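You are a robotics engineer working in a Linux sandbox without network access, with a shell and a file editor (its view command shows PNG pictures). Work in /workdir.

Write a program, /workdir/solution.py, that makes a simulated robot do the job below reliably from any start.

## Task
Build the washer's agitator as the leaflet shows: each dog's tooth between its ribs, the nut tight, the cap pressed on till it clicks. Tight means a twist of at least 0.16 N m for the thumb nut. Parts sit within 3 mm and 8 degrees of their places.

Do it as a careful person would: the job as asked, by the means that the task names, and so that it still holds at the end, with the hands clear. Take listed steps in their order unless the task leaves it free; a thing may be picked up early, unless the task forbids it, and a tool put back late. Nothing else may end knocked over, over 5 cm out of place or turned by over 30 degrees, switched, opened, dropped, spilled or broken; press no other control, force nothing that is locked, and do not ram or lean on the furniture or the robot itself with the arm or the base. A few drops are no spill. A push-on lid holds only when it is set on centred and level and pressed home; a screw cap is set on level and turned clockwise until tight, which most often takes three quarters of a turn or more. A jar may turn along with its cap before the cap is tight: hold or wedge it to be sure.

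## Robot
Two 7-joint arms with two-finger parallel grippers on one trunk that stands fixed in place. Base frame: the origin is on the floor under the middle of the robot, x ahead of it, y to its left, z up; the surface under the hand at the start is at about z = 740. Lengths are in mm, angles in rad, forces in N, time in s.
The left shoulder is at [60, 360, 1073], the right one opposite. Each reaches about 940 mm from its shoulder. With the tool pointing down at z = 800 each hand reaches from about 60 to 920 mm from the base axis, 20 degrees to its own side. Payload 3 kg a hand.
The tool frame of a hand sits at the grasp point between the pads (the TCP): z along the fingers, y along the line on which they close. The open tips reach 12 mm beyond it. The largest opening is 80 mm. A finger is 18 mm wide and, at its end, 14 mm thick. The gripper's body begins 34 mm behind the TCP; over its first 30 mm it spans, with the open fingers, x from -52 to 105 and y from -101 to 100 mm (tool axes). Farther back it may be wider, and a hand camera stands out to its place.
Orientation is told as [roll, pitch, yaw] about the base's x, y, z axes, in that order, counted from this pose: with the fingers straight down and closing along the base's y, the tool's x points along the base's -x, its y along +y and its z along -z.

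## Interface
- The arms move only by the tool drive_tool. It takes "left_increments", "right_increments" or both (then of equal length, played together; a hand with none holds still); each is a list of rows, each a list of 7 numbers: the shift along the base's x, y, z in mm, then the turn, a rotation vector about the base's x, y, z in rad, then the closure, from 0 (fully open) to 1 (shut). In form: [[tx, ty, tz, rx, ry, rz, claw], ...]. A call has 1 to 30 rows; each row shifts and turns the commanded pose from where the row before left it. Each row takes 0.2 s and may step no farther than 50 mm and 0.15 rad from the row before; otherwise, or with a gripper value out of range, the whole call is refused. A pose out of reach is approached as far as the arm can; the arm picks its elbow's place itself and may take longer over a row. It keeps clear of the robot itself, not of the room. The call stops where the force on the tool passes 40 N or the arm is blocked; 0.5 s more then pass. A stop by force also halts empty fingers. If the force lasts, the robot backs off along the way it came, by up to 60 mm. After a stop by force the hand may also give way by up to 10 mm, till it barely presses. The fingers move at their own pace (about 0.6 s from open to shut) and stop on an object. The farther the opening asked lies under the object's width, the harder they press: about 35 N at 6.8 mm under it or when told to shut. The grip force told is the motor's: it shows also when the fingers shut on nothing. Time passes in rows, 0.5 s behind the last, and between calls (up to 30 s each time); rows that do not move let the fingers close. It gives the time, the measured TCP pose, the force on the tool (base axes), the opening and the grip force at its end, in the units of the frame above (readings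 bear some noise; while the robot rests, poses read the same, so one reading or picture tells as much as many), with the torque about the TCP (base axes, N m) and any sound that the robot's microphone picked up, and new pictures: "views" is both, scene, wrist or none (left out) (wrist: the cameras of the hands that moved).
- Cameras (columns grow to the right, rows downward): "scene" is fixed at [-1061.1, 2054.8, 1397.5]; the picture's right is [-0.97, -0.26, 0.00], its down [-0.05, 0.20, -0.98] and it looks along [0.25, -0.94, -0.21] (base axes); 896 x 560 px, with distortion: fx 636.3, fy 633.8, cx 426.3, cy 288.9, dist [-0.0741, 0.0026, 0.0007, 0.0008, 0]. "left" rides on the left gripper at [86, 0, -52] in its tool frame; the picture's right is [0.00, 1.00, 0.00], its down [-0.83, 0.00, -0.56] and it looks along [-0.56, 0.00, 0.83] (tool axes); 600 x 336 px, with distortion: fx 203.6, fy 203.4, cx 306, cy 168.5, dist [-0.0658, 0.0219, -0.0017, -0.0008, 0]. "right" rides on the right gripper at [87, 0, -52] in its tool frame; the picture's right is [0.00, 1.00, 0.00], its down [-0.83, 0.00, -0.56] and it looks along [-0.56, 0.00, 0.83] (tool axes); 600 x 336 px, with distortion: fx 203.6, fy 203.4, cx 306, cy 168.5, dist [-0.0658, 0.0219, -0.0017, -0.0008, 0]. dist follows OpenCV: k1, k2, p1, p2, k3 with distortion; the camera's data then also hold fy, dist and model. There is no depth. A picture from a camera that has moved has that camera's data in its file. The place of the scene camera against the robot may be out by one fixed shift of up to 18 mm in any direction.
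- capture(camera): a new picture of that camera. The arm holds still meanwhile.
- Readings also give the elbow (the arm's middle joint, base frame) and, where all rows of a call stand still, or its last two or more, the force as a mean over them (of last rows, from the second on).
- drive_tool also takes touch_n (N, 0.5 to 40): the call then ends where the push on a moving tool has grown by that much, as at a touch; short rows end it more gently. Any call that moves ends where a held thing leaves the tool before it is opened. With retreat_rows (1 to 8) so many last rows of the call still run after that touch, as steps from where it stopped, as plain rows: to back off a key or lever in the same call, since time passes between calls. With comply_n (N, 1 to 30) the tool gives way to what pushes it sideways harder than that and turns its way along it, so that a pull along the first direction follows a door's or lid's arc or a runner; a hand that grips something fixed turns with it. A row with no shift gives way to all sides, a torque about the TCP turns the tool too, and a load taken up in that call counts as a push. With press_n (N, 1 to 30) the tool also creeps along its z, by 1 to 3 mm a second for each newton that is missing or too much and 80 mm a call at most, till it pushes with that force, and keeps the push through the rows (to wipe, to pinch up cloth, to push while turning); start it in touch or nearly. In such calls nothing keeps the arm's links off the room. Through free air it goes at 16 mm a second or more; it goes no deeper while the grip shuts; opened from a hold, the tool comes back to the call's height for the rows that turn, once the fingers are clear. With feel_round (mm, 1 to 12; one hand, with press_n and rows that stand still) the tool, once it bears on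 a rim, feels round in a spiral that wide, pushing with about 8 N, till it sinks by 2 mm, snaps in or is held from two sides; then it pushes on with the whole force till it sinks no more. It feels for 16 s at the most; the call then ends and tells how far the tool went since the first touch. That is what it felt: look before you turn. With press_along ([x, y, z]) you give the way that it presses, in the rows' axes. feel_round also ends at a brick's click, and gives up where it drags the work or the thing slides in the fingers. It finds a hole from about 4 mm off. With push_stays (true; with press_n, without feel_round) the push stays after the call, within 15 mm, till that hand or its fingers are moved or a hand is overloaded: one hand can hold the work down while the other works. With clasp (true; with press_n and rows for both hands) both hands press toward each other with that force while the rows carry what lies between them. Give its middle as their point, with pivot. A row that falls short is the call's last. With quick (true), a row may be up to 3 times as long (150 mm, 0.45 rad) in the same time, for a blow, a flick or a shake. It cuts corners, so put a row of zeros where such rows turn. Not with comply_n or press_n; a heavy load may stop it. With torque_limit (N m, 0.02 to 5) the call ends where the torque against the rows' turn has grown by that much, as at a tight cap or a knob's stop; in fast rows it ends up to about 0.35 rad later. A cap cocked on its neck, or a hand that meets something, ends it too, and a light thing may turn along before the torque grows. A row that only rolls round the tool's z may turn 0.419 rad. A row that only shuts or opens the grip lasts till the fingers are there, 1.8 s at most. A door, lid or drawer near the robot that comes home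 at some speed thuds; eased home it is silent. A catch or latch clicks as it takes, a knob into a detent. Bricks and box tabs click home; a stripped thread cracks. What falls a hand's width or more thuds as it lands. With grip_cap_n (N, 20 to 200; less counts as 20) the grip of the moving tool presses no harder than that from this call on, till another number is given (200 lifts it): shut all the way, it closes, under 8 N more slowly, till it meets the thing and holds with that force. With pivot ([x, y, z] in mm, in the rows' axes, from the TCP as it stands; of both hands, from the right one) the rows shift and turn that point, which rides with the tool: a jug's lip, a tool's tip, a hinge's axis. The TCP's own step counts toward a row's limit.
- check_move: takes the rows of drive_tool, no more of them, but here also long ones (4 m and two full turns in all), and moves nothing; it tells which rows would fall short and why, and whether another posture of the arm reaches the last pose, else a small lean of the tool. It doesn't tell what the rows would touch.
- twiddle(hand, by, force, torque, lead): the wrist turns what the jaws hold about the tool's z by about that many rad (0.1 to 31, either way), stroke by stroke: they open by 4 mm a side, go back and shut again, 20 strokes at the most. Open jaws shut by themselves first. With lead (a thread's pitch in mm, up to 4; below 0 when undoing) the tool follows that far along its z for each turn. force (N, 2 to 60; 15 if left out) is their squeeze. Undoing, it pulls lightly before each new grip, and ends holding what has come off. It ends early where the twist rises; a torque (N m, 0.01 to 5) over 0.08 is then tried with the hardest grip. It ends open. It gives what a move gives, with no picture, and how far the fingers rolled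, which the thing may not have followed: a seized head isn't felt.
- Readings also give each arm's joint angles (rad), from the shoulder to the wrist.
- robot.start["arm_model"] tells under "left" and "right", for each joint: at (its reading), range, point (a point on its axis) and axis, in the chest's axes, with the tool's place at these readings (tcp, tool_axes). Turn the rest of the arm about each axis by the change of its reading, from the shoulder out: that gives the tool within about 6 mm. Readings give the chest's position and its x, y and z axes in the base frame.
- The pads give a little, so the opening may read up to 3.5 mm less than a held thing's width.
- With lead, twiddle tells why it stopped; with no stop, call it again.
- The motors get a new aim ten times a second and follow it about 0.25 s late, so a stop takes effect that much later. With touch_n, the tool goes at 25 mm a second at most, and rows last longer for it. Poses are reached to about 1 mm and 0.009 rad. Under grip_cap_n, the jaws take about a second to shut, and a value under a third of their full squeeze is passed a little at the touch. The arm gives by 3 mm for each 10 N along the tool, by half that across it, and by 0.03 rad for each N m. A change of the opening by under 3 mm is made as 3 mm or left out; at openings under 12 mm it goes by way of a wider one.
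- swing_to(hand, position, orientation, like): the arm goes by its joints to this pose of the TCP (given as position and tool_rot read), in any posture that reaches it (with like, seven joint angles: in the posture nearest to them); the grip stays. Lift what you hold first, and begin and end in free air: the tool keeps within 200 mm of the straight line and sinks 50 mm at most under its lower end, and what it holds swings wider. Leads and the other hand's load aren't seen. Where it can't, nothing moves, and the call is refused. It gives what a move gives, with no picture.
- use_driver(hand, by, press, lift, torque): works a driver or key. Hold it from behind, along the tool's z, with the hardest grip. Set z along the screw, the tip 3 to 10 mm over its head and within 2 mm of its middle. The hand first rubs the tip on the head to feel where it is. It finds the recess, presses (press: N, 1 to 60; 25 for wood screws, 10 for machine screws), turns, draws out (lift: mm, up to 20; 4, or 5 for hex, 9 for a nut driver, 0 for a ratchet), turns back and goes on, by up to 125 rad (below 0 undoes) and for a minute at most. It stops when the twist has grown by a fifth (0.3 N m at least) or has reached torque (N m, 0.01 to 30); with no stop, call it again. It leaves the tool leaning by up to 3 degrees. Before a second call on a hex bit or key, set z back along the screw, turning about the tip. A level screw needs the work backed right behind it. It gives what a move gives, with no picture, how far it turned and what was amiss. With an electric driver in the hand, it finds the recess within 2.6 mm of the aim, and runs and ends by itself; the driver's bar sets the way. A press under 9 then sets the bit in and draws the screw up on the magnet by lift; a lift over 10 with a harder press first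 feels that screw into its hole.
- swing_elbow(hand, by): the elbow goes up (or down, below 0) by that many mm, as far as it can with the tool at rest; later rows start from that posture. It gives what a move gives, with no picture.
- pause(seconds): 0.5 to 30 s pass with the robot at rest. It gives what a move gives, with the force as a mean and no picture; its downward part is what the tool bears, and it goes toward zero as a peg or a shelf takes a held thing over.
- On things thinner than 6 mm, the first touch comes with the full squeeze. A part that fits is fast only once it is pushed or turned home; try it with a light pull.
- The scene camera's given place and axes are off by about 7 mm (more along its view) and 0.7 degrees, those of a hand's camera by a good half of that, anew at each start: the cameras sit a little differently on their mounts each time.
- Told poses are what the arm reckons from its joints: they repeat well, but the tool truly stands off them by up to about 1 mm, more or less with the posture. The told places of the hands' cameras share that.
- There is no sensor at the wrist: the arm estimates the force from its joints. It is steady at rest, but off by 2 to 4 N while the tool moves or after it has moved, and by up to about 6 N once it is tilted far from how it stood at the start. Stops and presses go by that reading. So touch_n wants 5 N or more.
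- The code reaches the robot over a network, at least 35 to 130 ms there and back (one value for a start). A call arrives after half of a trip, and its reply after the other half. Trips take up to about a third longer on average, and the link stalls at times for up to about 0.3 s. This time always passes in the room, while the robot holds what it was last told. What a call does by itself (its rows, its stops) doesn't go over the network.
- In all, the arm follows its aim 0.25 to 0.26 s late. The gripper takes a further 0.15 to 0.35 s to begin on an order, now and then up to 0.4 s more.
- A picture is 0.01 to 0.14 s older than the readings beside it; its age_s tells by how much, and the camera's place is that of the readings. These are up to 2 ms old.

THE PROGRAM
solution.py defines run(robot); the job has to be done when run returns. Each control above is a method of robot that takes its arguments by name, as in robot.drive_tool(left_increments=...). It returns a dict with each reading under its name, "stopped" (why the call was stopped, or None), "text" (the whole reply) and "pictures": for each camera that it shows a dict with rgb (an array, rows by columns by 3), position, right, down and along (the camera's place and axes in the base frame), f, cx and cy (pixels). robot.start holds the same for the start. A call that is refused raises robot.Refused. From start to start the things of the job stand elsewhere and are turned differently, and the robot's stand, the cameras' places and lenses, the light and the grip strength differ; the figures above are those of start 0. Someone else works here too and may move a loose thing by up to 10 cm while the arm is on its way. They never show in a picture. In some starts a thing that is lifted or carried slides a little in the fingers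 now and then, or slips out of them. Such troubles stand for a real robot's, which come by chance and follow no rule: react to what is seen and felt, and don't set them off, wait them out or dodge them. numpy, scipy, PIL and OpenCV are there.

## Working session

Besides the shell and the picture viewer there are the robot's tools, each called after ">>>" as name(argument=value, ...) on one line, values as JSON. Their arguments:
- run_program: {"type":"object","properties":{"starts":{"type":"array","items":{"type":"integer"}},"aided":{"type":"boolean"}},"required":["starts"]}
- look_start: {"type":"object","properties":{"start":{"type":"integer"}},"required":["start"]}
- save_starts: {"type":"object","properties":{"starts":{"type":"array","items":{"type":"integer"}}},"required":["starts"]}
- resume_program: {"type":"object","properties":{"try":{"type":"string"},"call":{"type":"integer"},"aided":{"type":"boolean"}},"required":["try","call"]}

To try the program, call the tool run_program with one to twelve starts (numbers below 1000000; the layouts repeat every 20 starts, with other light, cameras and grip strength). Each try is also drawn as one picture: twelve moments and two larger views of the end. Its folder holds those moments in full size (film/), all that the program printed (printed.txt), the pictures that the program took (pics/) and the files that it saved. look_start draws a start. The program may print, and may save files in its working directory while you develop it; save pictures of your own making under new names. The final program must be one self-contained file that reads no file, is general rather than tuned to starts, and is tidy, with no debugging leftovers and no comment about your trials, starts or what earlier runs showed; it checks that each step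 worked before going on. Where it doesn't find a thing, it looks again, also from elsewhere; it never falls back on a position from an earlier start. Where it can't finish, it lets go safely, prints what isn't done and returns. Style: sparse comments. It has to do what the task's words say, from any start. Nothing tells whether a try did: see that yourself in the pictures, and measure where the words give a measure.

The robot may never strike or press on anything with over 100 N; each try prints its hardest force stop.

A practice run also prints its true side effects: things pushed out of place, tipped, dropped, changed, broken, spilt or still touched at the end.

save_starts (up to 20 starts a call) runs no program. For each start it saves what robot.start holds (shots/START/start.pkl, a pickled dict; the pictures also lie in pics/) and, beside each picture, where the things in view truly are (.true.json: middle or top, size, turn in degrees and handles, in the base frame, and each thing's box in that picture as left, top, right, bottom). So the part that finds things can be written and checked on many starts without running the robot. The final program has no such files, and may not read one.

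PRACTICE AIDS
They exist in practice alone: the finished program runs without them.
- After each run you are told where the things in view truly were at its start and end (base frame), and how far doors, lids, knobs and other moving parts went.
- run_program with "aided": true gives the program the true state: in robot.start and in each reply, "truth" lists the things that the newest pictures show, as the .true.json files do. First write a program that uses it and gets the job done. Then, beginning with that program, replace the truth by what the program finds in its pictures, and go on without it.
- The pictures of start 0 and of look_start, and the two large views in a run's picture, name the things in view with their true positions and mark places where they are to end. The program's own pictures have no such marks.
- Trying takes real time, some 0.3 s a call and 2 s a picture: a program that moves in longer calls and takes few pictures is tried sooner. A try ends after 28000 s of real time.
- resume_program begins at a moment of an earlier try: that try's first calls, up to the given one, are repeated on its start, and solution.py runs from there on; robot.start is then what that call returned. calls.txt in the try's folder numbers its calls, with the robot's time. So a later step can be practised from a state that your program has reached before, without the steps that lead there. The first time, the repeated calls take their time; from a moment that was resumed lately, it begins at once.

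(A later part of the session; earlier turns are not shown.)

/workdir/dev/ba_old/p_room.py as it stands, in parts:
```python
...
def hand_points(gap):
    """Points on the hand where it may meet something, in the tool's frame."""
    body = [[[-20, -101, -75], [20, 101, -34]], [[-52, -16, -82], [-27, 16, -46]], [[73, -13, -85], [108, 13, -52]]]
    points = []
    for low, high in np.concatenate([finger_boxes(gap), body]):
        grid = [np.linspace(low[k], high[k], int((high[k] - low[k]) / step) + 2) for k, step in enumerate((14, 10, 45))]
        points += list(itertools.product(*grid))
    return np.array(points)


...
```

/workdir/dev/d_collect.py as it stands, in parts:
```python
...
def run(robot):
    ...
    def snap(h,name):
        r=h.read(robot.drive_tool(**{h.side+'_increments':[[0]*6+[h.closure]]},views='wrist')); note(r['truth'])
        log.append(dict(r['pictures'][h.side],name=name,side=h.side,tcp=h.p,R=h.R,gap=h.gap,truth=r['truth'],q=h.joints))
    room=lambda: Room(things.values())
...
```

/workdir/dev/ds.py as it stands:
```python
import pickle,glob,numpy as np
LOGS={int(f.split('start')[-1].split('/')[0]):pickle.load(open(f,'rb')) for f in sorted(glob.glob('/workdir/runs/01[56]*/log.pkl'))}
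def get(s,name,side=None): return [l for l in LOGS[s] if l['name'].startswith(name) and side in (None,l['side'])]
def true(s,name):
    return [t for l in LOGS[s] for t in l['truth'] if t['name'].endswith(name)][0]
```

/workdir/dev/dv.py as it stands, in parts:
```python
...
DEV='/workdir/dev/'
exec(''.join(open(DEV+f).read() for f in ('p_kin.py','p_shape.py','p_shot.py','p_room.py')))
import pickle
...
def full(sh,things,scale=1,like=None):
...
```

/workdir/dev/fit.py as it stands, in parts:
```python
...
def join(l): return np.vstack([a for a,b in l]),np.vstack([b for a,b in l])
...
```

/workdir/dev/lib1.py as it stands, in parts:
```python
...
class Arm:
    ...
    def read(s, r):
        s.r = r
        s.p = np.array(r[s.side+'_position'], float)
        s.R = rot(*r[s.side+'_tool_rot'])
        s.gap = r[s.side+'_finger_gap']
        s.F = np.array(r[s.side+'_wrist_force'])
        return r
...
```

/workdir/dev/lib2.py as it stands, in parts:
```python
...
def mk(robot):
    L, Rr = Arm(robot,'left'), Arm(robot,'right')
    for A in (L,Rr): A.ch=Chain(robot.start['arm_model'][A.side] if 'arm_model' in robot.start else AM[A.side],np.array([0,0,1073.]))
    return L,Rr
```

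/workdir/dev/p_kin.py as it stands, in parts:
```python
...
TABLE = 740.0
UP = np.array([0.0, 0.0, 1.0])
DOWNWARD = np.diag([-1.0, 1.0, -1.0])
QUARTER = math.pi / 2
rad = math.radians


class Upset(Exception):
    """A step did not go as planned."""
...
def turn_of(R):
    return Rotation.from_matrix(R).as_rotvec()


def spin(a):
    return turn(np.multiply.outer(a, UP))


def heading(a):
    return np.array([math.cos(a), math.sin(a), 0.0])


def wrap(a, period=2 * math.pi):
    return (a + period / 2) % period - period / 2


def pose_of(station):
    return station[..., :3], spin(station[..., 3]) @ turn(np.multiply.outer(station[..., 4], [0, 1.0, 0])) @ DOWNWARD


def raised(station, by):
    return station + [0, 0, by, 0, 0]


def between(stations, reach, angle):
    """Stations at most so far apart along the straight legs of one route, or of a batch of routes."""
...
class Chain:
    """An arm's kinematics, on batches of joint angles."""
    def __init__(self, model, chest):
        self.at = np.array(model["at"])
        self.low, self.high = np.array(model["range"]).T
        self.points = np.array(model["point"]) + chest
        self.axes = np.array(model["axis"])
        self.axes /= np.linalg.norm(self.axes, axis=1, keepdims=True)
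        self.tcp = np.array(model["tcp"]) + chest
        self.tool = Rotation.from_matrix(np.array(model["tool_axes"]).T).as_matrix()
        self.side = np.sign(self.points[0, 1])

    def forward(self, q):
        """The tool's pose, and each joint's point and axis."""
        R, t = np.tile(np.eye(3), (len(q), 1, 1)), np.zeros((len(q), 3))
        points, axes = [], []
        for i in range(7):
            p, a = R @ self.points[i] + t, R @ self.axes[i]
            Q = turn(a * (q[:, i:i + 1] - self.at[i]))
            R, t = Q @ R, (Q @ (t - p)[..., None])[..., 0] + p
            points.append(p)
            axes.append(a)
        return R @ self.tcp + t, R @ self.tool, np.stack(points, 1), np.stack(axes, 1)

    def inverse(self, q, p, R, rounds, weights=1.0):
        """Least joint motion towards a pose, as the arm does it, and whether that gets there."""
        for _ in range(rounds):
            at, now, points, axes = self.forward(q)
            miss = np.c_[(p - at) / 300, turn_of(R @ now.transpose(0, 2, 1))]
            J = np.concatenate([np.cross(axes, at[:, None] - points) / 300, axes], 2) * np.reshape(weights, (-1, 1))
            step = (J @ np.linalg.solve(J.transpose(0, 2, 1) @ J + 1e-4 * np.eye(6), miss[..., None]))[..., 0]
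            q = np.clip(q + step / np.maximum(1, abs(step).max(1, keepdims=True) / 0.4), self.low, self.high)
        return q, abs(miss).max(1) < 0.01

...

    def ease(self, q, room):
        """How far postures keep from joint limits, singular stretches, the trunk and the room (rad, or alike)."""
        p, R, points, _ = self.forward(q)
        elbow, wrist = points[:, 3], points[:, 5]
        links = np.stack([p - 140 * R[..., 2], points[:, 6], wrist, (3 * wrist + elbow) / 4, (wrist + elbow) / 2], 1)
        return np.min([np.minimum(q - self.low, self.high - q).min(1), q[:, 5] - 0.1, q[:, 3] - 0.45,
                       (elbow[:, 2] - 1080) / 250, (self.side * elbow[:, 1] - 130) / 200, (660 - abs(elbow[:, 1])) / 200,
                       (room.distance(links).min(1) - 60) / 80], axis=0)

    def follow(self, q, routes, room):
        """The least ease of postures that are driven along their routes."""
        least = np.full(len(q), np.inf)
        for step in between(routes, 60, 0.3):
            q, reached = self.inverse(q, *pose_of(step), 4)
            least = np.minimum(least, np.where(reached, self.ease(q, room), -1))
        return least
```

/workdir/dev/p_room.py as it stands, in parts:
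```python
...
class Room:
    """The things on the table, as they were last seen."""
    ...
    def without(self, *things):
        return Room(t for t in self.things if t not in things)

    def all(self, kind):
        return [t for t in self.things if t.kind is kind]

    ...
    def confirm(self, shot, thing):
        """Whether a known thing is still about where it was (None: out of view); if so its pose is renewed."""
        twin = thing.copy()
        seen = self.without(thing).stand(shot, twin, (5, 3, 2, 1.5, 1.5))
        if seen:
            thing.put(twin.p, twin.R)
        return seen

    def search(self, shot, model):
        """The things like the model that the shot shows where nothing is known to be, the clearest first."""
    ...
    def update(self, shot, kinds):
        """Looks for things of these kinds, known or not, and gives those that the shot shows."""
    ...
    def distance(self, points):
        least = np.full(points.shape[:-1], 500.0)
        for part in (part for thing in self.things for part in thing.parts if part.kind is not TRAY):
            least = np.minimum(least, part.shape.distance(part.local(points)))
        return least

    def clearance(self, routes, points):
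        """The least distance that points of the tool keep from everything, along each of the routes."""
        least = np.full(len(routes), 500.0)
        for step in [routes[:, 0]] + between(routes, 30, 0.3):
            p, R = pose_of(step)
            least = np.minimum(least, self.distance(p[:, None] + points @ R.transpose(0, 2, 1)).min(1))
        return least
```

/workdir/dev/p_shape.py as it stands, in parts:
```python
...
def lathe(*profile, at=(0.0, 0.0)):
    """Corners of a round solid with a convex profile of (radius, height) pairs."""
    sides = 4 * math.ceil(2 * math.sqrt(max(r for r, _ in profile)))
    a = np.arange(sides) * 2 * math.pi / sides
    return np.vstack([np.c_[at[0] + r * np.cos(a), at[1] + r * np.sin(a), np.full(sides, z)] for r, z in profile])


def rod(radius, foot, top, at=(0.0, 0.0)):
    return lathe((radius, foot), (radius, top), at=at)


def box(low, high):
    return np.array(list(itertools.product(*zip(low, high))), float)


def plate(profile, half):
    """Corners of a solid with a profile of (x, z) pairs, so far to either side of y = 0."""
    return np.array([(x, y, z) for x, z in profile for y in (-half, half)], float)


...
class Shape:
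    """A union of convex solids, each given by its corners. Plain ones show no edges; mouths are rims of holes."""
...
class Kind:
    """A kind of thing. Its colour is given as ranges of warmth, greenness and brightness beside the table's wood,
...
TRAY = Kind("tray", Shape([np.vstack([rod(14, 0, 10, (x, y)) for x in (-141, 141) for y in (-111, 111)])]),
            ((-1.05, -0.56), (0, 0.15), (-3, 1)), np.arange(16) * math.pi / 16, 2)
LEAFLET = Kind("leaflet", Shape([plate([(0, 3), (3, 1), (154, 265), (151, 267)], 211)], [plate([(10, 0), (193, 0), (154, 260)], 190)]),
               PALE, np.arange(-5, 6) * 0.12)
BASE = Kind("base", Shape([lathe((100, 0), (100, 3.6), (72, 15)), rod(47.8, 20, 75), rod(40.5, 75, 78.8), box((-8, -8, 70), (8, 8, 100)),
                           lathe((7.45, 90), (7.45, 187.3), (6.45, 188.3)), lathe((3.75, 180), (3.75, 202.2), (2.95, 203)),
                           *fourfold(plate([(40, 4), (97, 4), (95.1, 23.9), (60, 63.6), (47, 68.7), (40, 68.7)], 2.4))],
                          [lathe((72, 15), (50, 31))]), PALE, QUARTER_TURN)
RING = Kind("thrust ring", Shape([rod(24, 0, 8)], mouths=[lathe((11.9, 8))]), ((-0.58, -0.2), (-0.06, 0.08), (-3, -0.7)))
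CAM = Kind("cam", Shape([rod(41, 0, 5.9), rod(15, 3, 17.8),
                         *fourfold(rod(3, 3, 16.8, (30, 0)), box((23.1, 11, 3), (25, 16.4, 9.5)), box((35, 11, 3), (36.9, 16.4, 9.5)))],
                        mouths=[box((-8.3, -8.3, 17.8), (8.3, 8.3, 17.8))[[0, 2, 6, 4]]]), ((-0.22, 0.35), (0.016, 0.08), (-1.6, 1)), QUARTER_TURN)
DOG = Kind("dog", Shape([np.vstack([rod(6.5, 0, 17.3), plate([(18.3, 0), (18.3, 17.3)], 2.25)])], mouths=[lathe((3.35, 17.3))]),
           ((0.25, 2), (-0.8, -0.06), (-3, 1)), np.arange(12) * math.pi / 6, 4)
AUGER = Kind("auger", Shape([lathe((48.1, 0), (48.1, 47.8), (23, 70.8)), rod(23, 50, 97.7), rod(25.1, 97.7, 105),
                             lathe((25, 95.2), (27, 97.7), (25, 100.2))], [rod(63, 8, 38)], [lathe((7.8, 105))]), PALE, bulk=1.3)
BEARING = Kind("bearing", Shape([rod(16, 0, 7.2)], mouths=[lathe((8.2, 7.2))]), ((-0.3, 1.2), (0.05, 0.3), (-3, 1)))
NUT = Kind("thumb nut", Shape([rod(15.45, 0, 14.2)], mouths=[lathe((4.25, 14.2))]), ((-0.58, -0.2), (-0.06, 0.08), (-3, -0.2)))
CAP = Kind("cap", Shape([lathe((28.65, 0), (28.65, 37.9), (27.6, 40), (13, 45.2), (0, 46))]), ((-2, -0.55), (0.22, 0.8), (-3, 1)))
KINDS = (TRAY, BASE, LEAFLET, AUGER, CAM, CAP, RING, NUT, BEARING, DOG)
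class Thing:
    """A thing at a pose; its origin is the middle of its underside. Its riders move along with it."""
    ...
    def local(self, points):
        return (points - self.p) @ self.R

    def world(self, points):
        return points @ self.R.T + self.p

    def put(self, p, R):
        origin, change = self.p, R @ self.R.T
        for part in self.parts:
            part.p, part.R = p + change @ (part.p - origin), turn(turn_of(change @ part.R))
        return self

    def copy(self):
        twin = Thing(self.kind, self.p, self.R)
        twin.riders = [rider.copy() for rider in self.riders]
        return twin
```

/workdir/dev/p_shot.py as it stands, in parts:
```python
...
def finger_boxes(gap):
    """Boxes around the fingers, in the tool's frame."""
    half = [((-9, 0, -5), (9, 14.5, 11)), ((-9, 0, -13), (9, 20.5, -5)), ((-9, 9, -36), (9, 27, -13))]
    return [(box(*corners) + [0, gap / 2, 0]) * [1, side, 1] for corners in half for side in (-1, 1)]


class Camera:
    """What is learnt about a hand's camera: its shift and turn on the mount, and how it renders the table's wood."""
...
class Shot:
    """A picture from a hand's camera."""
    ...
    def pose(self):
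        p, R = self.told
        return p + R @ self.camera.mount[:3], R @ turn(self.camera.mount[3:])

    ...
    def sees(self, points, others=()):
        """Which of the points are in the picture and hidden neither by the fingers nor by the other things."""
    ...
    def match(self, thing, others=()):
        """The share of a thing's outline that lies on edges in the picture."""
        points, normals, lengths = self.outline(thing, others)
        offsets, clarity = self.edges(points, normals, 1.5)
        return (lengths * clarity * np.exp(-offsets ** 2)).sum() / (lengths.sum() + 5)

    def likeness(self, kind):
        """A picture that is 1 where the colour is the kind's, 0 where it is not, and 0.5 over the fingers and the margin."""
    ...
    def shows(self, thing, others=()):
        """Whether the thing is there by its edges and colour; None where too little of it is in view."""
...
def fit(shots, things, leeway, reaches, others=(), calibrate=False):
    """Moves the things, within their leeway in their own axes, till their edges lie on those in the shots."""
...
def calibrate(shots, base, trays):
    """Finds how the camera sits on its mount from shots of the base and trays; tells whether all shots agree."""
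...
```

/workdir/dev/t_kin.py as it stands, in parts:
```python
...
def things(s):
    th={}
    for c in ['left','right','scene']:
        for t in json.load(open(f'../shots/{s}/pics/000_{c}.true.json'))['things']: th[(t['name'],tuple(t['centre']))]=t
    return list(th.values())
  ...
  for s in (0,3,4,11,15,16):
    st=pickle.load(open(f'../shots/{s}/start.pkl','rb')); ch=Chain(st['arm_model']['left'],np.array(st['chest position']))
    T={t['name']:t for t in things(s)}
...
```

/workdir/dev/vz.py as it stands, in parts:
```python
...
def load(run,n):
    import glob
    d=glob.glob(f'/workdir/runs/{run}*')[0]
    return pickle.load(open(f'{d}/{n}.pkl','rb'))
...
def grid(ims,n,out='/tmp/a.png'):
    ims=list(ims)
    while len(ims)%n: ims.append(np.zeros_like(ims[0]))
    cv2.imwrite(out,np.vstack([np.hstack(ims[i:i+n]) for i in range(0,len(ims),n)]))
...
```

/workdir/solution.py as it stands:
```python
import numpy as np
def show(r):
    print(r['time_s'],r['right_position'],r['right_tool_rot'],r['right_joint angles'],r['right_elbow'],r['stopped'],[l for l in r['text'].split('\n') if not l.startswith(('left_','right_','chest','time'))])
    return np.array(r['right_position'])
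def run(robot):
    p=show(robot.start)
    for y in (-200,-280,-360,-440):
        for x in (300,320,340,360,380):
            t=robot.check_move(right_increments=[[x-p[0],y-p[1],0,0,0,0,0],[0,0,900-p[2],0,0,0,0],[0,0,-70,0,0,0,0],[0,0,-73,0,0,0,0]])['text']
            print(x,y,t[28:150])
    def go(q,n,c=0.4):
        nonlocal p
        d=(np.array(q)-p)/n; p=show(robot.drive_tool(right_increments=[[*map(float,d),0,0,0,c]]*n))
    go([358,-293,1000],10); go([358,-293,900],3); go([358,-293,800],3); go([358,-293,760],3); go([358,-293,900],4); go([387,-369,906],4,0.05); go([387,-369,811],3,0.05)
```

```bash
cd /workdir/dev; python - <<'E'
import re
s=open('p_kin.py').read()
s=s.replace('''    def inverse(self, q, p, R, rounds, weights=1.0):
        """Least joint motion towards a pose, as the arm does it, and whether that gets there."""
        for _ in range(rounds):
            at, now, points, axes = self.forward(q)
            miss = np.c_[(p - at) / 300, turn_of(R @ now.transpose(0, 2, 1))]
            J = np.concatenate([np.cross(axes, at[:, None] - points) / 300, axes], 2) * np.reshape(weights, (-1, 1))
''','''    def inverse(self, q, p, R, rounds, weights=1.0):
        """Least joint motion towards a pose, as the arm does it, and whether that gets there."""
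        for _ in range(rounds):
            at, now, _, J = self.forward(q)
            miss = np.c_[(p - at) / 300, turn_of(R @ now.transpose(0, 2, 1))]
            J = J * np.reshape(weights, (-1, 1))
''')
s=s.replace('''"""The tool's pose, and each joint's point and axis."""''','''"""The tool's pose, each joint's point, and how each joint moves the tool."""''')
s=s.replace('''        return R @ self.tcp + t, R @ self.tool, np.stack(points, 1), np.stack(axes, 1)
''','''        tcp, points, axes = R @ self.tcp + t, np.stack(points, 1), np.stack(axes, 1)
        return tcp, R @ self.tool, points, np.concatenate([np.cross(axes, tcp[:, None] - points) / 300, axes], 2)
''')
a=s.index('    def ease(');b=s.index('    def follow(')
s=s[:a]+'''    def ease(self, q, room):
        """How far postures keep from joint limits, singular stretches, the trunk and the room (rad, or alike)."""
        p, R, points, J = self.forward(q)
        elbow, wrist = points[:, 3], points[:, 5]
        links = np.stack([p - 140 * R[..., 2], points[:, 6], wrist, (3 * wrist + elbow) / 4, (wrist + elbow) / 2], 1)
        out = self.side * elbow[:, 1]
        return np.min([np.minimum(q - self.low, self.high - q + [0, 0, 0, 0.15, 0, 0, 0]).min(1),
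                       0.1 + np.linalg.svd(J, compute_uv=False)[:, -1], q[:, 3] - 0.45,
                       (elbow[:, 2] - 1080) / 250, (out - 100) / 200, (ELBOW_ROOM[self.side] - out) / 150,
                       (room.distance(links).min(1) - 60) / 80], axis=0)

'''+s[b:]
s=s.replace("self.side = np.sign(self.points[0, 1])","self.side = int(np.sign(self.points[0, 1]))")
s=s.replace("rad = math.radians\n","ELBOW_ROOM = {1: 700, -1: 585}\nrad = math.radians\n")
open('p_kin.py','w').write(s)

s=open('p_shape.py').read()
s=s.replace("Shape([rod(24, 0, 8)], mouths=[lathe((11.9, 8))])","Shape([rod(24, 0.8, 8.8)], mouths=[lathe((11.9, 8.8))])")
s=s.replace("Shape([np.vstack([rod(6.5, 0, 17.3), plate([(18.3, 0), (18.3, 17.3)], 2.25)])], mouths=[lathe((3.35, 17.3))])","Shape([np.vstack([rod(6.5, 0.5, 17.8), plate([(18.3, 0.5), (18.3, 17.8)], 2.25)])], mouths=[lathe((3.35, 17.8))])")
s=s.replace("Shape([rod(16, 0, 7.2)], mouths=[lathe((8.2, 7.2))])","Shape([rod(16, 0.7, 7.9)], mouths=[lathe((8.2, 7.9))])")
s=s.replace("Shape([rod(15.45, 0, 14.2)], mouths=[lathe((4.25, 14.2))])","Shape([rod(15.45, 0.7, 14.9)], mouths=[lathe((4.25, 14.9))])")
s=s.replace('''LEAFLET = Kind(''','''TRAY_RIM = Shape([box((-155, 118, 0), (155, 125, 12)) * [1, side, 1] for side in (-1, 1)]
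                 + [box((148, -125, 0), (155, 125, 12)) * [side, 1, 1] for side in (-1, 1)])
LEAFLET = Kind(''')
open('p_shape.py','w').write(s)

s=open('p_room.py').read()
s=s.replace('''        for part in (part for thing in self.things for part in thing.parts if part.kind is not TRAY):
            least = np.minimum(least, part.shape.distance(part.local(points)))''','''        for part in (part for thing in self.things for part in thing.parts):
            least = np.minimum(least, (TRAY_RIM if part.kind is TRAY else part.shape).distance(part.local(points)))''')
open('p_room.py','w').write(s.rstrip('\n')+'\n')
for f in ('p_shape.py','p_shot.py','p_kin.py'):
    t=open(f).read(); open(f,'w').write(t.rstrip('\n')+'\n')
E
cat > p_hand.py <<'E'


# ---------------------------------------------------------------- moving

def hand_points(gap):
    """Points on the hand where it may meet something, in the tool's frame."""
    body = [box((-20, -101, -75), (20, 101, -34)), box((-52, -16, -82), (-27, 16, -46)), box((73, -13, -85), (108, 13, -52))]
    points = [(30, 0, -91), (45, 0, -85), (60, 0, -78)]
    for corners in finger_boxes(gap) + body:
        low, high = corners.min(0), corners.max(0)
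        points += itertools.product(*(np.linspace(low[k], high[k], int((high[k] - low[k]) / step) + 2) for k, step in enumerate((20, 15, 45))))
    return np.array(points)


def vantage(at, distance, azimuth, tilt):
    """The station from which the hand's camera has a point in the middle of its picture."""
    R = pose_of(np.array([0, 0, 0, azimuth, tilt]))[1]
    return np.r_[at - R @ ([86.5, 0, -52] + distance * np.array([-0.56, 0, 0.83])), azimuth, tilt]


def carrying(grip, p, R):
    """The station that brings a part, gripped at this pose in the tool's frame, as near as can be to a pose."""
    tool = R @ grip.R.T
    azimuth = math.atan2(-tool[0, 1], tool[1, 1])
    station = np.array([0, 0, 0, azimuth, math.atan2(-tool[:, 2] @ heading(azimuth), -tool[2, 2])])
    station[:3] = p - pose_of(station)[1] @ grip.p
    return station


class Hand:
    """One arm with its gripper and camera. Its grip is the part that it holds, in the tool's frame."""

    def __init__(self, robot, side):
        self.robot, self.side = robot, side
        self.chain = Chain(robot.start["arm_model"][side], np.array(robot.start["chest position"]))
        self.perch = np.array([450.0, 400 if side == "left" else -330, TABLE + 380])
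        self.camera = Camera()
        self.grip = None
        self.closure = 0.0
        self.aim = np.zeros(5)
        self.read(robot.start)
        self.aim = self.station

    def read(self, reply):
        self.text, self.stopped, self.pictures = reply["text"], reply["stopped"], reply.get("pictures")
        self.p = np.array(reply[self.side + "_position"], float)
        self.R = Rotation.from_euler("xyz", reply[self.side + "_tool_rot"]).as_matrix() @ DOWNWARD
        _, tilt, azimuth = reply[self.side + "_tool_rot"]
        self.station = np.r_[self.p, self.aim[3] + wrap(azimuth - self.aim[3]), tilt]
        self.gap = reply[self.side + "_finger_gap"]
        self.force = np.array(reply[self.side + "_wrist_force"])
        self.joints = np.array(reply[self.side + "_joint angles"])

    def rows(self, stations, reach, angle=0.14):
        poses = [pose_of(s) for s in [self.aim] + between(np.array([self.aim, *stations]), reach, angle)]
        return [[*(p1 - p0), *turn_of(R1 @ R0.T)] for (p0, R0), (p1, R1) in zip(poses, poses[1:])]

    def increments(self, rows):
        return {self.side + "_increments": [[*map(float, row), self.closure] for row in rows]}

    def drive(self, rows, **options):
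        """Plays the rows; tells whether they ran to their end."""
        for k in range(0, len(rows), 30):
            self.read(self.robot.drive_tool(**self.increments(rows[k:k + 30]), **options))
            if self.stopped or "out of reach" in self.text:
                return False
        return True

    def move(self, *stations, gap=None, step=45):
        """Goes through free air by way of the stations."""
        if gap is not None:
            self.closure = 1 - gap / 80
        rows = self.rows(stations, step) + [np.zeros(6)]
        self.aim = np.array([self.aim, *stations][-1])
        if not self.drive(rows):
            self.aim = self.station
            raise Upset("the %s hand did not get through: %s" % (self.side, self.stopped or "out of reach"))

    def jaws(self, gap):
        """Opens or shuts the fingers and waits for them."""
        self.closure = 1 - gap / 80
        self.drive([np.zeros(6)])

    def settle(self, station, step=45):
        """Goes to a station and takes out the error that the arm is left with."""
        station = np.r_[station[:3], self.aim[3] + wrap(station[3] - self.aim[3]), station[4]]
        self.move(station, step=step)
        for _ in range(3):
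            p, R = pose_of(station)
            shift, twist = p - self.p, turn_of(R @ self.R.T)
            if np.linalg.norm(shift[:2]) < 0.4 and np.linalg.norm(twist) < 0.01:
                break
            self.drive([np.r_[shift, twist] * 0.8, np.zeros(6)])

    def lower(self, z, force, step=4):
        """Goes straight down to a height or to a touch; tells whether it touched."""
        goal = raised(self.aim, z - self.aim[2])
        rows = self.rows([goal], step) or [np.zeros(6)]
        self.aim = goal
        if not self.drive(rows, touch_n=force):
            self.aim = raised(goal, self.p[2] - z) if "row's line" in self.text else self.station
        return bool(self.stopped)

    def look(self):
        self.drive([np.zeros(6)], views="wrist")
        return Shot(self.pictures[self.side], self.camera, (self.p, self.R), self.gap)

    def held(self):
        return self.grip.copy().put(self.p + self.R @ self.grip.p, self.R @ self.grip.R)

    def hold(self, part):
        self.grip = part.copy().put((part.p - self.p) @ self.R, self.R.T @ part.R)

    def way(self, routes, room, costs):
        """The best way up, across and down into one of the routes: its merit, the route's number and all stations."""
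        ways, owner = [], []
        for (k, route), whole in itertools.product(enumerate(routes), (-1, 0, 1)):
            route = route + [0, 0, 0, wrap(route[0, 3] - self.aim[3]) + self.aim[3] - route[0, 3] + whole * 2 * math.pi, 0]
            for top in {max(self.aim[2], route[0, 2], least) for least in (0, TABLE + 340)} if abs(route[0, 3] - self.aim[3]) < 4.5 else ():
                ways.append([raised(self.aim, top - self.aim[2]), raised(route[0], top - route[0, 2]), *route])
                owner.append(k)
        ways, points = np.array(ways), hand_points(80 * (1 - self.closure))
        if self.grip:
            points = np.vstack([points, self.grip.world(np.vstack(self.grip.shape.solids)[::5])])
        ease = self.chain.follow(np.tile(self.joints, (len(ways), 1)), np.insert(ways, 0, self.aim, axis=1), room)
        ease = np.minimum(ease, room.clearance(ways[:, :3], points) / 40)
        merit = np.minimum(ease, 0.3) - costs[owner] - 0.01 * abs(ways[:, 2, 3] - self.aim[3]) - 1e-4 * (ways[:, 0, 2] - self.aim[2])
        for k in np.argsort(-merit)[:5]:
            rows = self.rows(ways[k], 200, 0.7)[:30] or [np.zeros(6)]
            if ease[k] > 0.03 and "fall short" not in self.robot.check_move(**self.increments(rows))["text"]:
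                return merit[k], owner[k], ways[k]
        return -np.inf, None, None

    def begin(self, routes, room, costs=0.0):
        """Picks the route that the arm follows best, in another posture if need be, and goes to its first station."""
        routes = np.array(routes)
        costs = np.zeros(len(routes)) + costs - np.min(costs)
        merit, number, way = self.way(routes, room, costs)
        if merit < 0.15:
            perched = np.concatenate([routes[:, :1], routes[:, :1], routes], 1)
            perched[:, 0, :3], perched[:, 1, 2] = self.perch, self.perch[2]
            postures, owner = self.chain.postures(perched[:, 0])
            ease = self.chain.follow(postures, perched[owner], room)
            promise = np.minimum(ease, 0.3) + 0.05 * ease - costs[owner]
            for k in np.argsort(-promise)[:3]:
                if ease[k] > 0.03 and promise[k] > merit + 0.15:
                    self.swing(perched[owner[k], 0], postures[k], room)
                    merit, number, way = self.way(routes, room, costs)
        if way is None:
            raise Upset("the %s arm finds no way" % self.side)
        self.move(*way[:3])
        return number

    def rest(self, room, place):
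        """Goes to a place high above everything, turned as suits the arm."""
        if np.linalg.norm(self.p - place) > 10:
            stations = [[[*place, self.aim[3] + a, tilt]] for a in np.arange(-4, 5) * 0.5 for tilt in (self.aim[4], 0.0)]
            way = self.way(np.array(stations), room, np.zeros(len(stations)))[2]
            self.move(*([raised(self.aim, max(self.perch[2] - self.aim[2], 0)), [*place, *self.aim[3:]]] if way is None else way))

    def park(self, room):
        self.rest(room, np.array([450, self.chain.side * 430, TABLE + 560]))

    def swing(self, station, posture, room):
        self.rest(room, self.perch)
        try:
            self.read(self.robot.swing_to(hand=self.side, position=station[:3].tolist(), like=posture.tolist(),
                                          orientation=[0.0, float(station[4]), float(wrap(station[3]))]))
        except self.robot.Refused:
            return
        self.aim = self.station if self.stopped else station
        if self.stopped:
            raise Upset("the %s hand did not get through: %s" % (self.side, self.stopped))
E
cat > p_job.py <<'E'


# ---------------------------------------------------------------- the job

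HOVER = TABLE + 222
STUD_TOP = TABLE + 203


@dataclass(eq=False)
class Step:
    """How a kind of part is held, and where it belongs in the base's frame."""
    kind: Kind
    seats: list
    symmetry: int
    tilt: float
    hold: tuple
    width: float
    opening: float
    facing: float = 0.0

    @property
    def grip(self):
        p, R = pose_of(np.array([*self.hold, 0, self.tilt]))
        return Thing(self.kind, -p @ R, R.T @ spin(self.facing))

    def turns(self, R):
        return R @ spin(np.arange(self.symmetry) * 2 * math.pi / self.symmetry)


def on_shaft(height):
    return [(UP * height, np.eye(3))]


PINS = [(30 * heading(a) + 94 * UP, spin(a + QUARTER)) for a in (np.arange(4) + 0.5) * QUARTER]
STEPS = [Step(RING, on_shaft(79), 12, rad(44), (2.5, 0, 16), 46.5, 66),
         Step(CAM, on_shaft(88), 4, rad(44), (2.5, 0, 22.6), 28.8, 48),
         *[Step(DOG, PINS, 1, rad(20), (-2, 6, 22.4), 24.2, 42, QUARTER)] * 4,
         Step(AUGER, on_shaft(75), 12, 0, (0, 0, 100), 54.3, 72),
         Step(BEARING, on_shaft(180), 12, 0, (0, 0, 13.5), 30.8, 48),
         Step(NUT, on_shaft(188), 12, 0, (0, 0, 14.5), 30.1, 46),
         Step(CAP, on_shaft(172), 12, 0, (0, 0, 32), 56.4, 76)]
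LOOSE = (BASE, AUGER, CAM, CAP, RING, NUT, BEARING, DOG)


def note(*a):
    pass


class Builder:
    def __init__(self, robot):
        self.robot = robot
        self.hands = [Hand(robot, "left"), Hand(robot, "right")]
        self.room = Room()

    @property
    def base(self):
        return self.room.all(BASE)[0]

    def call(self, side):
        """The hand on that side (left: positive), with the other one out of its way."""
        hand, other = self.hands if side > 0 else self.hands[::-1]
        other.park(self.room)
        return hand

    def view(self, hand, at, distance, azimuth, tilt):
        offsets = np.array([0, -0.35, 0.35, -0.7, 0.7])
        hand.begin([[vantage(at, distance, azimuth + a, tilt)] for a in offsets], self.room, 0.1 * abs(offsets))
        return hand.look()

    def survey(self, side):
        """Finds the base, learns from it how the hand's camera is mounted, then finds the rest."""
        hand = self.call(side)
        for x, y in ((520, 120), (450, 0), (580, -60)):
            wide = self.view(hand, np.array([x, side * y, TABLE]), 470, 0, rad(34))
            if BASE not in [thing.kind for thing in self.room.update(wide, (TRAY, BASE))]:
                continue
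            shots = []
            for azimuth, tilt in ((0, 34), (0, 0), (-90, 0), (-90, 34), (90, 34), (90, 0)):
                try:
                    shots.append(self.view(hand, self.base.p + UP * (125 - tilt / 2), 260, rad(azimuth), rad(tilt)))
                except Upset as e:
                    note('view', azimuth, tilt, e)
            if len(shots) >= 4 and calibrate(shots, self.base, self.room.all(TRAY)):
                hand.camera.doubt = 0.7
                self.place_leaflet([wide, *shots])
                self.room.update(wide, LOOSE)
                return
            hand.camera.mount[:] = 0
        raise Upset("the base is not found")

    def place_leaflet(self, shots):
        known = self.room.all(LEAFLET)
        self.room = self.room.without(*known)
        model = Thing(LEAFLET, np.zeros(3), np.eye(3))
        found = known + [leaflet for shot in shots for leaflet in self.room.search(shot, model)[:1]]
        for leaflet in found:
            fit(shots, [leaflet], [20, 20, 1, 0, 0, 0.1], (8, 5, 3, 2), self.room.things)
        self.room.things += sorted(found, key=lambda leaflet: sum(shot.match(leaflet, self.room.things) for shot in shots))[-1:]

    def find(self, kind):
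        """A loose part of the kind; where none is known, the trays and then the whole table are looked over."""
        side = 1 if kind in (RING, CAM, DOG) else -1
        spots = [(tray.p, 300, a) for tray in self.room.all(TRAY) if tray.p[1] * side > 0 for a in (0, -side * QUARTER)]
        spots += [(np.array([x, side * y, TABLE]), 380, a) for a in (0, -QUARTER) for y in (200, -50, -300, 450) for x in (420, 620)]
        for at, distance, azimuth in spots:
            if self.room.all(kind):
                break
            try:
                self.room.update(self.view(self.call(at[1]), at, distance, azimuth, rad(34)), LOOSE)
            except Upset as e:
                note('find', e)
        if not self.room.all(kind):
            raise Upset("no %s is found" % kind.name)
        return self.room.all(kind)[0]

    def seats(self, step):
        """The free seats for the step's part, as poses in the base's frame, turned every way that fits."""
        taken = [self.base.local(rider.p) for rider in self.base.riders if rider.kind is step.kind]
        return [(p, turned) for p, R in step.seats if all(np.linalg.norm(p - other) > 10 for other in taken) for turned in step.turns(R)]

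    def descents(self, step, grip):
        """For each free seat, the stations above it and on it."""
        seated = [carrying(grip, self.base.world(p), self.base.R @ R) for p, R in self.seats(step)]
        return np.array([[raised(station, HOVER - TABLE - step.seats[0][0][2]), station] for station in seated])

    def approach(self, hand, step, part):
        """Goes above a part, turned so that the arm can also take it to its seat; gives the part's axes as it is to be held."""
        turns = step.turns(part.R)
        floor = self.room.floor(step.kind, part.p[None])[0]
        grasps = np.array([carrying(step.grip, np.r_[part.p[:2], floor], R) for R in turns])
        picks = np.stack([raised(grasps, 130), grasps, raised(grasps, HOVER - floor)], 1)
        clear = self.room.without(part).clearance(picks[:, :2], hand_points(step.opening))
        descents = self.descents(step, step.grip)
        descents = descents[self.room.without(part, self.base).clearance(descents, hand_points(step.opening)) > 10]
        routes, owner = [], []
        for k, descent, whole in itertools.product(np.flatnonzero(clear > 1), descents, (-1, 0, 1)):
            swivel = wrap(descent[0, 3] - grasps[k, 3]) + whole * 2 * math.pi
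            if abs(swivel) < max(1.3, 4.5 / step.symmetry ** 0.5):
                routes.append(np.vstack([picks[k], descent + [0, 0, 0, grasps[k, 3] + swivel - descent[0, 3], 0]]))
                owner.append(k)
        if not routes:
            raise Upset("there is no room for the fingers at the %s" % step.kind.name)
        costs = np.maximum(12 - clear, 0) / 40
        try:
            return turns[owner[hand.begin(routes, self.room, costs[owner])]]
        except Upset as e:
            note('pick only', e)
            owner = sorted(set(owner))
            return turns[owner[hand.begin(picks[owner], self.room, costs[owner])]]

    def pick(self, step):
        part = self.find(step.kind)
        hand = self.call(part.p[1])
        R = self.approach(hand, step, part)
        for above in (35, 0):
            was = part.copy()
            if part not in self.room.update(hand.look(), LOOSE if above else [step.kind]):
                self.room = self.room.without(part)
                raise Upset("the %s is not where it was" % step.kind.name)
            if step.symmetry < 12:
                R = R @ spin(wrap(part.yaw - was.yaw, 2 * math.pi / step.symmetry))
            if np.linalg.norm(part.p - was.p) > 12 or abs(wrap(part.yaw - was.yaw, 2 * math.pi / step.symmetry)) > 0.3:
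                raise Upset("the %s has been moved" % step.kind.name)
            part.put(np.r_[part.p[:2], self.room.floor(step.kind, part.p[None])], R)
            grasp = carrying(step.grip, part.p, R)
            hand.closure = 1 - step.opening / 80
            hand.settle(raised(grasp, max(above, 22)))
        note('pregrasp', hand, part)
        if hand.lower(grasp[2], 8, 5) and hand.p[2] > grasp[2] + 2:
            raise Upset("the fingers meet something at the %s" % step.kind.name)
        hand.jaws(0)
        if abs(hand.gap - step.width) > 2.5:
            hand.jaws(step.opening)
            raise Upset("the grip on the %s is not right" % step.kind.name)
        self.room = self.room.without(part)
        hand.hold(part)
        hand.grip.p[1] = step.grip.p[1]
        shot, seen = hand.look(), hand.held()
        fit([shot], [seen], [3, 3, 3, 0.005, 0.005, 0.05 * (step.symmetry < 12)], (5, 3, 2, 1.5, 1.5), self.room.things)
        self.misread = seen.p[2] - part.p[2]
        note('gripped', hand, seen, shot.match(seen), self.misread)
        hand.hold(seen)
        return hand

    def line_up(self, hand, step, seat):
        """Sights the held part against the assembly; gives the station that seats it."""
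        for _ in range(4):
            shot, part = hand.look(), hand.held()
            fit([shot], [part], [3, 3, 3, 0.005, 0.005, 0.05 * (step.symmetry < 12)], (5, 3, 2, 1.5, 1.5), self.room.things)
            note('inhand', hand, part, shot.match(part), hand.held().local(part.p))
            if not shot.shows(part):
                raise Upset("the %s is not seen in the hand" % step.kind.name)
            hand.hold(part)
            if self.base not in Room(self.room.things + [part]).update(shot, [BASE]):
                raise Upset("the base is not where it was")
            base = self.base.copy()
            fit([shot], [base], [5, 5, 3, 0.002, 0.002, 0.05], (3, 2, 1.5, 1.5), [part])
            goal = carrying(hand.grip, np.r_[base.world(seat[0])[:2], TABLE + seat[0][2] + self.misread], spin(base.yaw) @ seat[1])
            miss = np.linalg.norm(goal[:2] - hand.p[:2])
            note('base', hand, base, shot.match(base, [part]), miss)
            hand.settle(raised(goal, HOVER - TABLE - seat[0][2]))
            if miss < 3:
                return goal
        raise Upset("the %s cannot be lined up" % step.kind.name)

    def mount(self, hand, step):
        kind = step.kind
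        seats, descents = self.seats(step), self.descents(step, hand.grip)
        clear = self.room.without(self.base).clearance(descents, hand_points(step.opening))
        seat = seats[hand.begin(descents, self.room, np.maximum(25 - clear, 0) / 25)]
        goal = self.line_up(hand, step, seat)
        short = {RING: 14, NUT: 8.4, CAP: 1.4}.get(kind, 0)
        hand.settle(raised(goal, 15 if kind is DOG else STUD_TOP + 4 - TABLE - seat[0][2]), 20)
        note('entry', hand)
        hand.lower(goal[2] + short - (0 if kind is RING else 5), 7, 2 if kind is DOG else 4)
        note('touch', hand, hand.p[2] - goal[2] - short, hand.force, hand.stopped is not None)
        if hand.p[2] - goal[2] - short > 2:
            hand.lower(goal[2] + short - 5, 8, 2)
            note('touch2', hand, hand.p[2] - goal[2] - short, hand.force, hand.stopped is not None)
        if hand.p[2] - goal[2] - short > 2:
            hand.move(raised(hand.aim, HOVER - TABLE - seat[0][2] + goal[2] - hand.aim[2]), step=20)
            raise Upset("the %s does not go on" % kind.name)
        if kind is NUT:
            self.tighten(hand)
        if kind is CAP:
            self.press(hand)
        hand.jaws(step.width + (8 if kind is DOG else 12))
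        hand.grip = None
        self.base.riders.append(Thing(kind, self.base.world(seat[0]), self.base.R @ seat[1]))
        hand.move(raised(hand.aim, max(HOVER + 22 - hand.aim[2], 40)), step=25)
        shot = hand.look()
        note('after', hand, self.room.confirm(shot, self.base), shot.match(self.base.riders[-1], [self.base]))

    def tighten(self, hand):
        for _ in range(6):
            hand.read(self.robot.twiddle(hand=hand.side, by=20, lead=1.25, torque=0.25))
            hand.aim = hand.station
            note('twiddle', hand, hand.stopped)
            if hand.stopped:
                return

    def press(self, hand):
        for force in (12, 8, 8):
            hand.lower(hand.aim[2] - 10, force, 1)
            note('press', hand, hand.force, 'snap' in hand.text)
            if 'snap' in hand.text:
                return

    def build(self):
        for side in (1, -1):
            self.survey(side)
        note('surveyed', self)
        for step in STEPS:
            hand = None
            for attempt in range(4):
                try:
                    if not hand or not hand.grip:
                        hand = self.pick(step)
                    self.mount(hand, step)
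                    break
                except Upset as upset:
                    note('UPSET', upset)
                    if hand and hand.grip and hand.gap < 5:
                        note('LOST', hand.text)
                        hand.grip = None
                        hand.move(raised(hand.aim, 60), gap=80)
                        hand.look()
                        return
            else:
                return
        for hand in self.hands:
            hand.park(self.room)


def run(robot):
    Builder(robot).build()
E
cat > d_wrap.py <<'E'


# ---- development wrapper
import pickle, time, traceback
np.set_printoptions(precision=1, suppress=True, linewidth=200)
LOG, NOW = [], {'truth': [], 't': 0, 'calls': 0}
_read, _look, _swing, _run = Hand.read, Hand.look, Hand.swing, run
KN = {k.name.split()[-1]: k for k in KINDS}
PERIOD = dict(base=QUARTER, cam=QUARTER, tray=math.pi, dog=2 * math.pi, leaflet=2 * math.pi)
def tthing(t):
    k = t['name'].split()[-1]; yaw = rad(t['yaw']); p = np.array(t['centre'][:2] + [t['foot_top_z'][0]], float)
    if k == 'dog': yaw += QUARTER; p -= 6 * heading(yaw)
    if k == 'tray': yaw += QUARTER
    if k == 'leaflet': yaw += QUARTER; p -= 95 * heading(yaw)
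    return Thing(KN[k], p, spin(yaw))
def error(t):
    k = t.kind.name.split()[-1]
    c = [tthing(a) for a in NOW['truth'] if a['name'].split()[-1] == k]
    if not c: return ''
    b = min(c, key=lambda b: np.linalg.norm(b.p - t.p))
    return 'err' + str(np.r_[t.p - b.p, np.degrees(wrap(t.yaw - b.yaw, PERIOD[k])) if k in PERIOD else 0])
def read(self, reply):
    _read(self, reply); NOW['t'] = reply['time_s']
    if reply.get('truth'): NOW['truth'] = reply['truth']
    extra = [l for l in self.text.split('\n') if not l.startswith(('left_', 'right_', 'chest', 'time_s', 'left joints', 'right joints', 'fingers rolled', 'strokes', 'stops so far')) and "row's line" not in l and 'twist at the wrist' not in l and l]
    if extra and len(self.text) < 3000 and reply is not self.robot.start: print('  TEXT', NOW['t'], [l[:200] for l in extra][:3])
def look(self):
    shot = _look(self)
    LOG.append(dict(self.pictures[self.side], side=self.side, tcp=self.p, R=self.R, gap=self.gap, truth=NOW['truth'], q=self.joints, t=NOW['t'],
                    mount=self.camera.mount.copy(), wood=self.camera.wood, grip=self.grip and (self.grip.kind.name, self.grip.p, self.grip.R),
                    room=[[(p.kind.name, p.p, p.R) for p in t.parts] for t in NOW['b'].room.things]))
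    return shot
def swing(self, *a):
    _swing(self, *a); print('  swing', self.side, 'held' if self.grip else '')
_init = Builder.__init__
def init(self, robot):
    NOW['b'] = self; _init(self, robot)
Hand.read, Hand.look, Hand.swing, Builder.__init__ = read, look, swing, init
def show(a):
    if isinstance(a, Hand): return '%s%s az%.0f g%.1f' % (a.side[0], a.p, math.degrees(a.station[3]), a.gap)
    if isinstance(a, Thing): return '%s %s' % (a.kind.name.split()[-1], error(a))
    if isinstance(a, Builder): return ' '.join('%s%s' % (t.kind.name.split()[-1][:4], t.p[:2].round()) for t in a.room.things)
    if isinstance(a, float): return '%.2f' % a
    return str(a)
def note(*a):
    print('%.0f #%d' % (NOW['t'], len(LOG) - 1), *map(show, a))
def run(robot):
    t = time.process_time()
    try: _run(robot)
    except Exception: traceback.print_exc()
    print('cpu %.0f' % (time.process_time() - t))
    pickle.dump(LOG, open('log.pkl', 'wb'))
E
cat > mk.sh <<'E'
#!/bin/sh
cd /workdir/dev; cat p_kin.py p_shape.py p_shot.py p_room.py p_hand.py p_job.py "$@" > ../solution.py; python -c "import ast;ast.parse(open('../solution.py').read())"; wc -l ../solution.py
E
chmod +x mk.sh; ./mk.sh d_wrap.py
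```

```text
1057 ../solution.py
```

>>> run_program(starts=[0], aided=true)

```text
start 0: the program ran to its end; ended at 139 s after 92 calls; force stops 0; side effects: agit cam is still touched; picture: runs/020_start0/film.png
truly, at the start (base frame, mm): agitator base middle [448.0, 19.0, 841.0], turned 100.0 degrees; thrust ring middle [583.0, 252.0, 748.0], turned -98.0 degrees; ratchet cam middle [589.0, 357.0, 753.0], turned -98.0 degrees; ratchet dog middle [424.0, 367.0, 753.0], turned -88.0 degrees; ratchet dog middle [413.0, 291.0, 753.0], turned -113.0 degrees; ratchet dog middle [493.0, 355.0, 753.0], turned -106.0 degrees; ratchet dog middle [482.0, 284.0, 753.0], turned -78.0 degrees; spiral auger middle [581.0, -317.0, 796.0], turned -89.0 degrees; agitator cap middle [452.0, -387.0, 767.0], turned -89.0 degrees; blue auger tray middle [521.0, -318.0, 746.0], turned -89.0 degrees; blue ratchet tray middle [508.0, 323.0, 746.0], turned -98.0 degrees; agitator leaflet middle [843.0, -16.0, 873.0], turned -75.0 degrees
truly, at the end (base frame, mm): agitator base middle [448.0, 19.0, 841.0], turned 100.0 degrees; thrust ring middle [447.0, 19.0, 823.0], turned -89.0 degrees; ratchet cam middle [445.0, 19.0, 970.0], turned -170.0 degrees; ratchet dog middle [424.0, 367.0, 753.0], turned -88.0 degrees; ratchet dog middle [413.0, 291.0, 753.0], turned -113.0 degrees; ratchet dog middle [493.0, 355.0, 753.0], turned -106.0 degrees; ratchet dog middle [482.0, 284.0, 753.0], turned -78.0 degrees; spiral auger middle [581.0, -317.0, 796.0], turned -89.0 degrees; bronze bearing middle [444.0, -244.0, 748.0], turned -89.0 degrees; thumb nut middle [420.0, -312.0, 751.0], turned -89.0 degrees; agitator cap middle [452.0, -387.0, 767.0], turned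 -89.0 degrees; blue ratchet tray middle [508.0, 323.0, 746.0], turned -98.0 degrees; blue auger tray middle [521.0, -318.0, 746.0], turned -89.0 degrees; agitator leaflet middle [843.0, -16.0, 873.0], turned -75.0 degrees
68 #13 surveyed tray[ 522. -321.] tray[508. 324.] base[447.  20.] cam[588. 359.] cap[ 451. -389.] ring[583. 253.] nut[ 420. -313.] bear[ 444. -246.] dog[417. 369.] dog[486. 359.] dog[406. 295.] dog[475. 284.] leaf[752. -41.] auge[ 581. -318.]
92 #15 pregrasp l[585.4 254.9 782.4] az60 g66.0 ring err[1.  0.5 0.  0. ]
96 #16 gripped l[585.4 254.9 760.5] az60 g46.2 ring err[-0.2  1.   1.5  0. ] 0.57 1.52
100 #17 inhand l[447.9  22.3 977.2] az70 g46.2 ring err[0.3 0.8 0.6 0. ] 0.91 [ 0.7 -0.2 -0.6]
100 #17 base l[447.9  22.3 977.2] az70 g46.2 base err[ 0.6  1.1 -0.2  0.1] 0.88 1.46
106 #17 entry l[449.1  22.8 964.2] az70 g46.2
113 #17 touch l[448.4  22.9 851.5] az70 g46.2 1.38 [-1.3  0.2 -0.1] False
116 #18 after l[449.   23.  984.7] az70 g58.2 True 0.69
131 #20 pregrasp l[586.4 358.5 789.2] az171 g48.3 cam err[-0.2  0.6  0.  -0.5]
135 #21 gripped l[586.7 358.6 766.6] az171 g28.8 cam err[ 0.2  0.9  1.8 -0.6] 0.83 1.78
139 #22 inhand l[444.9  21.2 983.4] az100 g28.8 cam err[ 0.6  1.2  2.2 -0.2] 0.74 [ 1.3  0.2 -0.3]
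139 #22 UPSET the base is not where it was
139 #22 UPSET the left arm finds no way
139 #22 UPSET the left arm finds no way
139 #22 UPSET the left arm finds no way
cpu 20
```

```bash
cd /workdir/dev; export OMP_NUM_THREADS=1 OPENBLAS_NUM_THREADS=1; cat > lg.py <<'E'
from dv import *
exec(open(DEV+'p_hand.py').read()); exec(open(DEV+'p_job.py').read())
KNAME={k.name:k for k in KINDS}
def log(run,start=None):
    f=sorted(glob.glob(f'/workdir/runs/{run:03d}_start{"*" if start is None else start}/log.pkl'))[0]
    return pickle.load(open(f,'rb'))
def restore(l):
    cam=Camera(); cam.mount=l['mount'].copy(); cam.wood=l['wood']; cam.doubt=0.7 if l['mount'].any() else 7
    sh=shot(l,cam); things=[]
    for parts in l['room']:
        T=[Thing(KNAME[n],p,R) for n,p,R in parts]; T[0].riders=T[1:]; things.append(T[0])
    held=l['grip'] and Thing(KNAME[l['grip'][0]],l['tcp']+l['R']@l['grip'][1],l['R']@l['grip'][2])
    return sh,Room(things),held
def pic(l,scale=1.3,extra=(),dots=True):
    sh,room,held=restore(l)
    return full(sh,(room.things+[held]*bool(held)+list(extra)) if dots else [],scale)
E
python - <<'E'
from lg import *
L=log(20)
sh,room,held=restore(L[22]); b=room.all(BASE)[0]
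print(sh.match(b,[held]), sh.shows(b,[held]))
skin=b.world(b.shape.skin(0.8)); s=skin[sh.sees(skin,[held])]; print(len(s), sh.read(sh.likeness(BASE),s).mean())
grid([pic(L[i]) for i in (16,17,18,20,21,22)],2)
E
```

```text
0.4014230814848728 None
4 1.0
```

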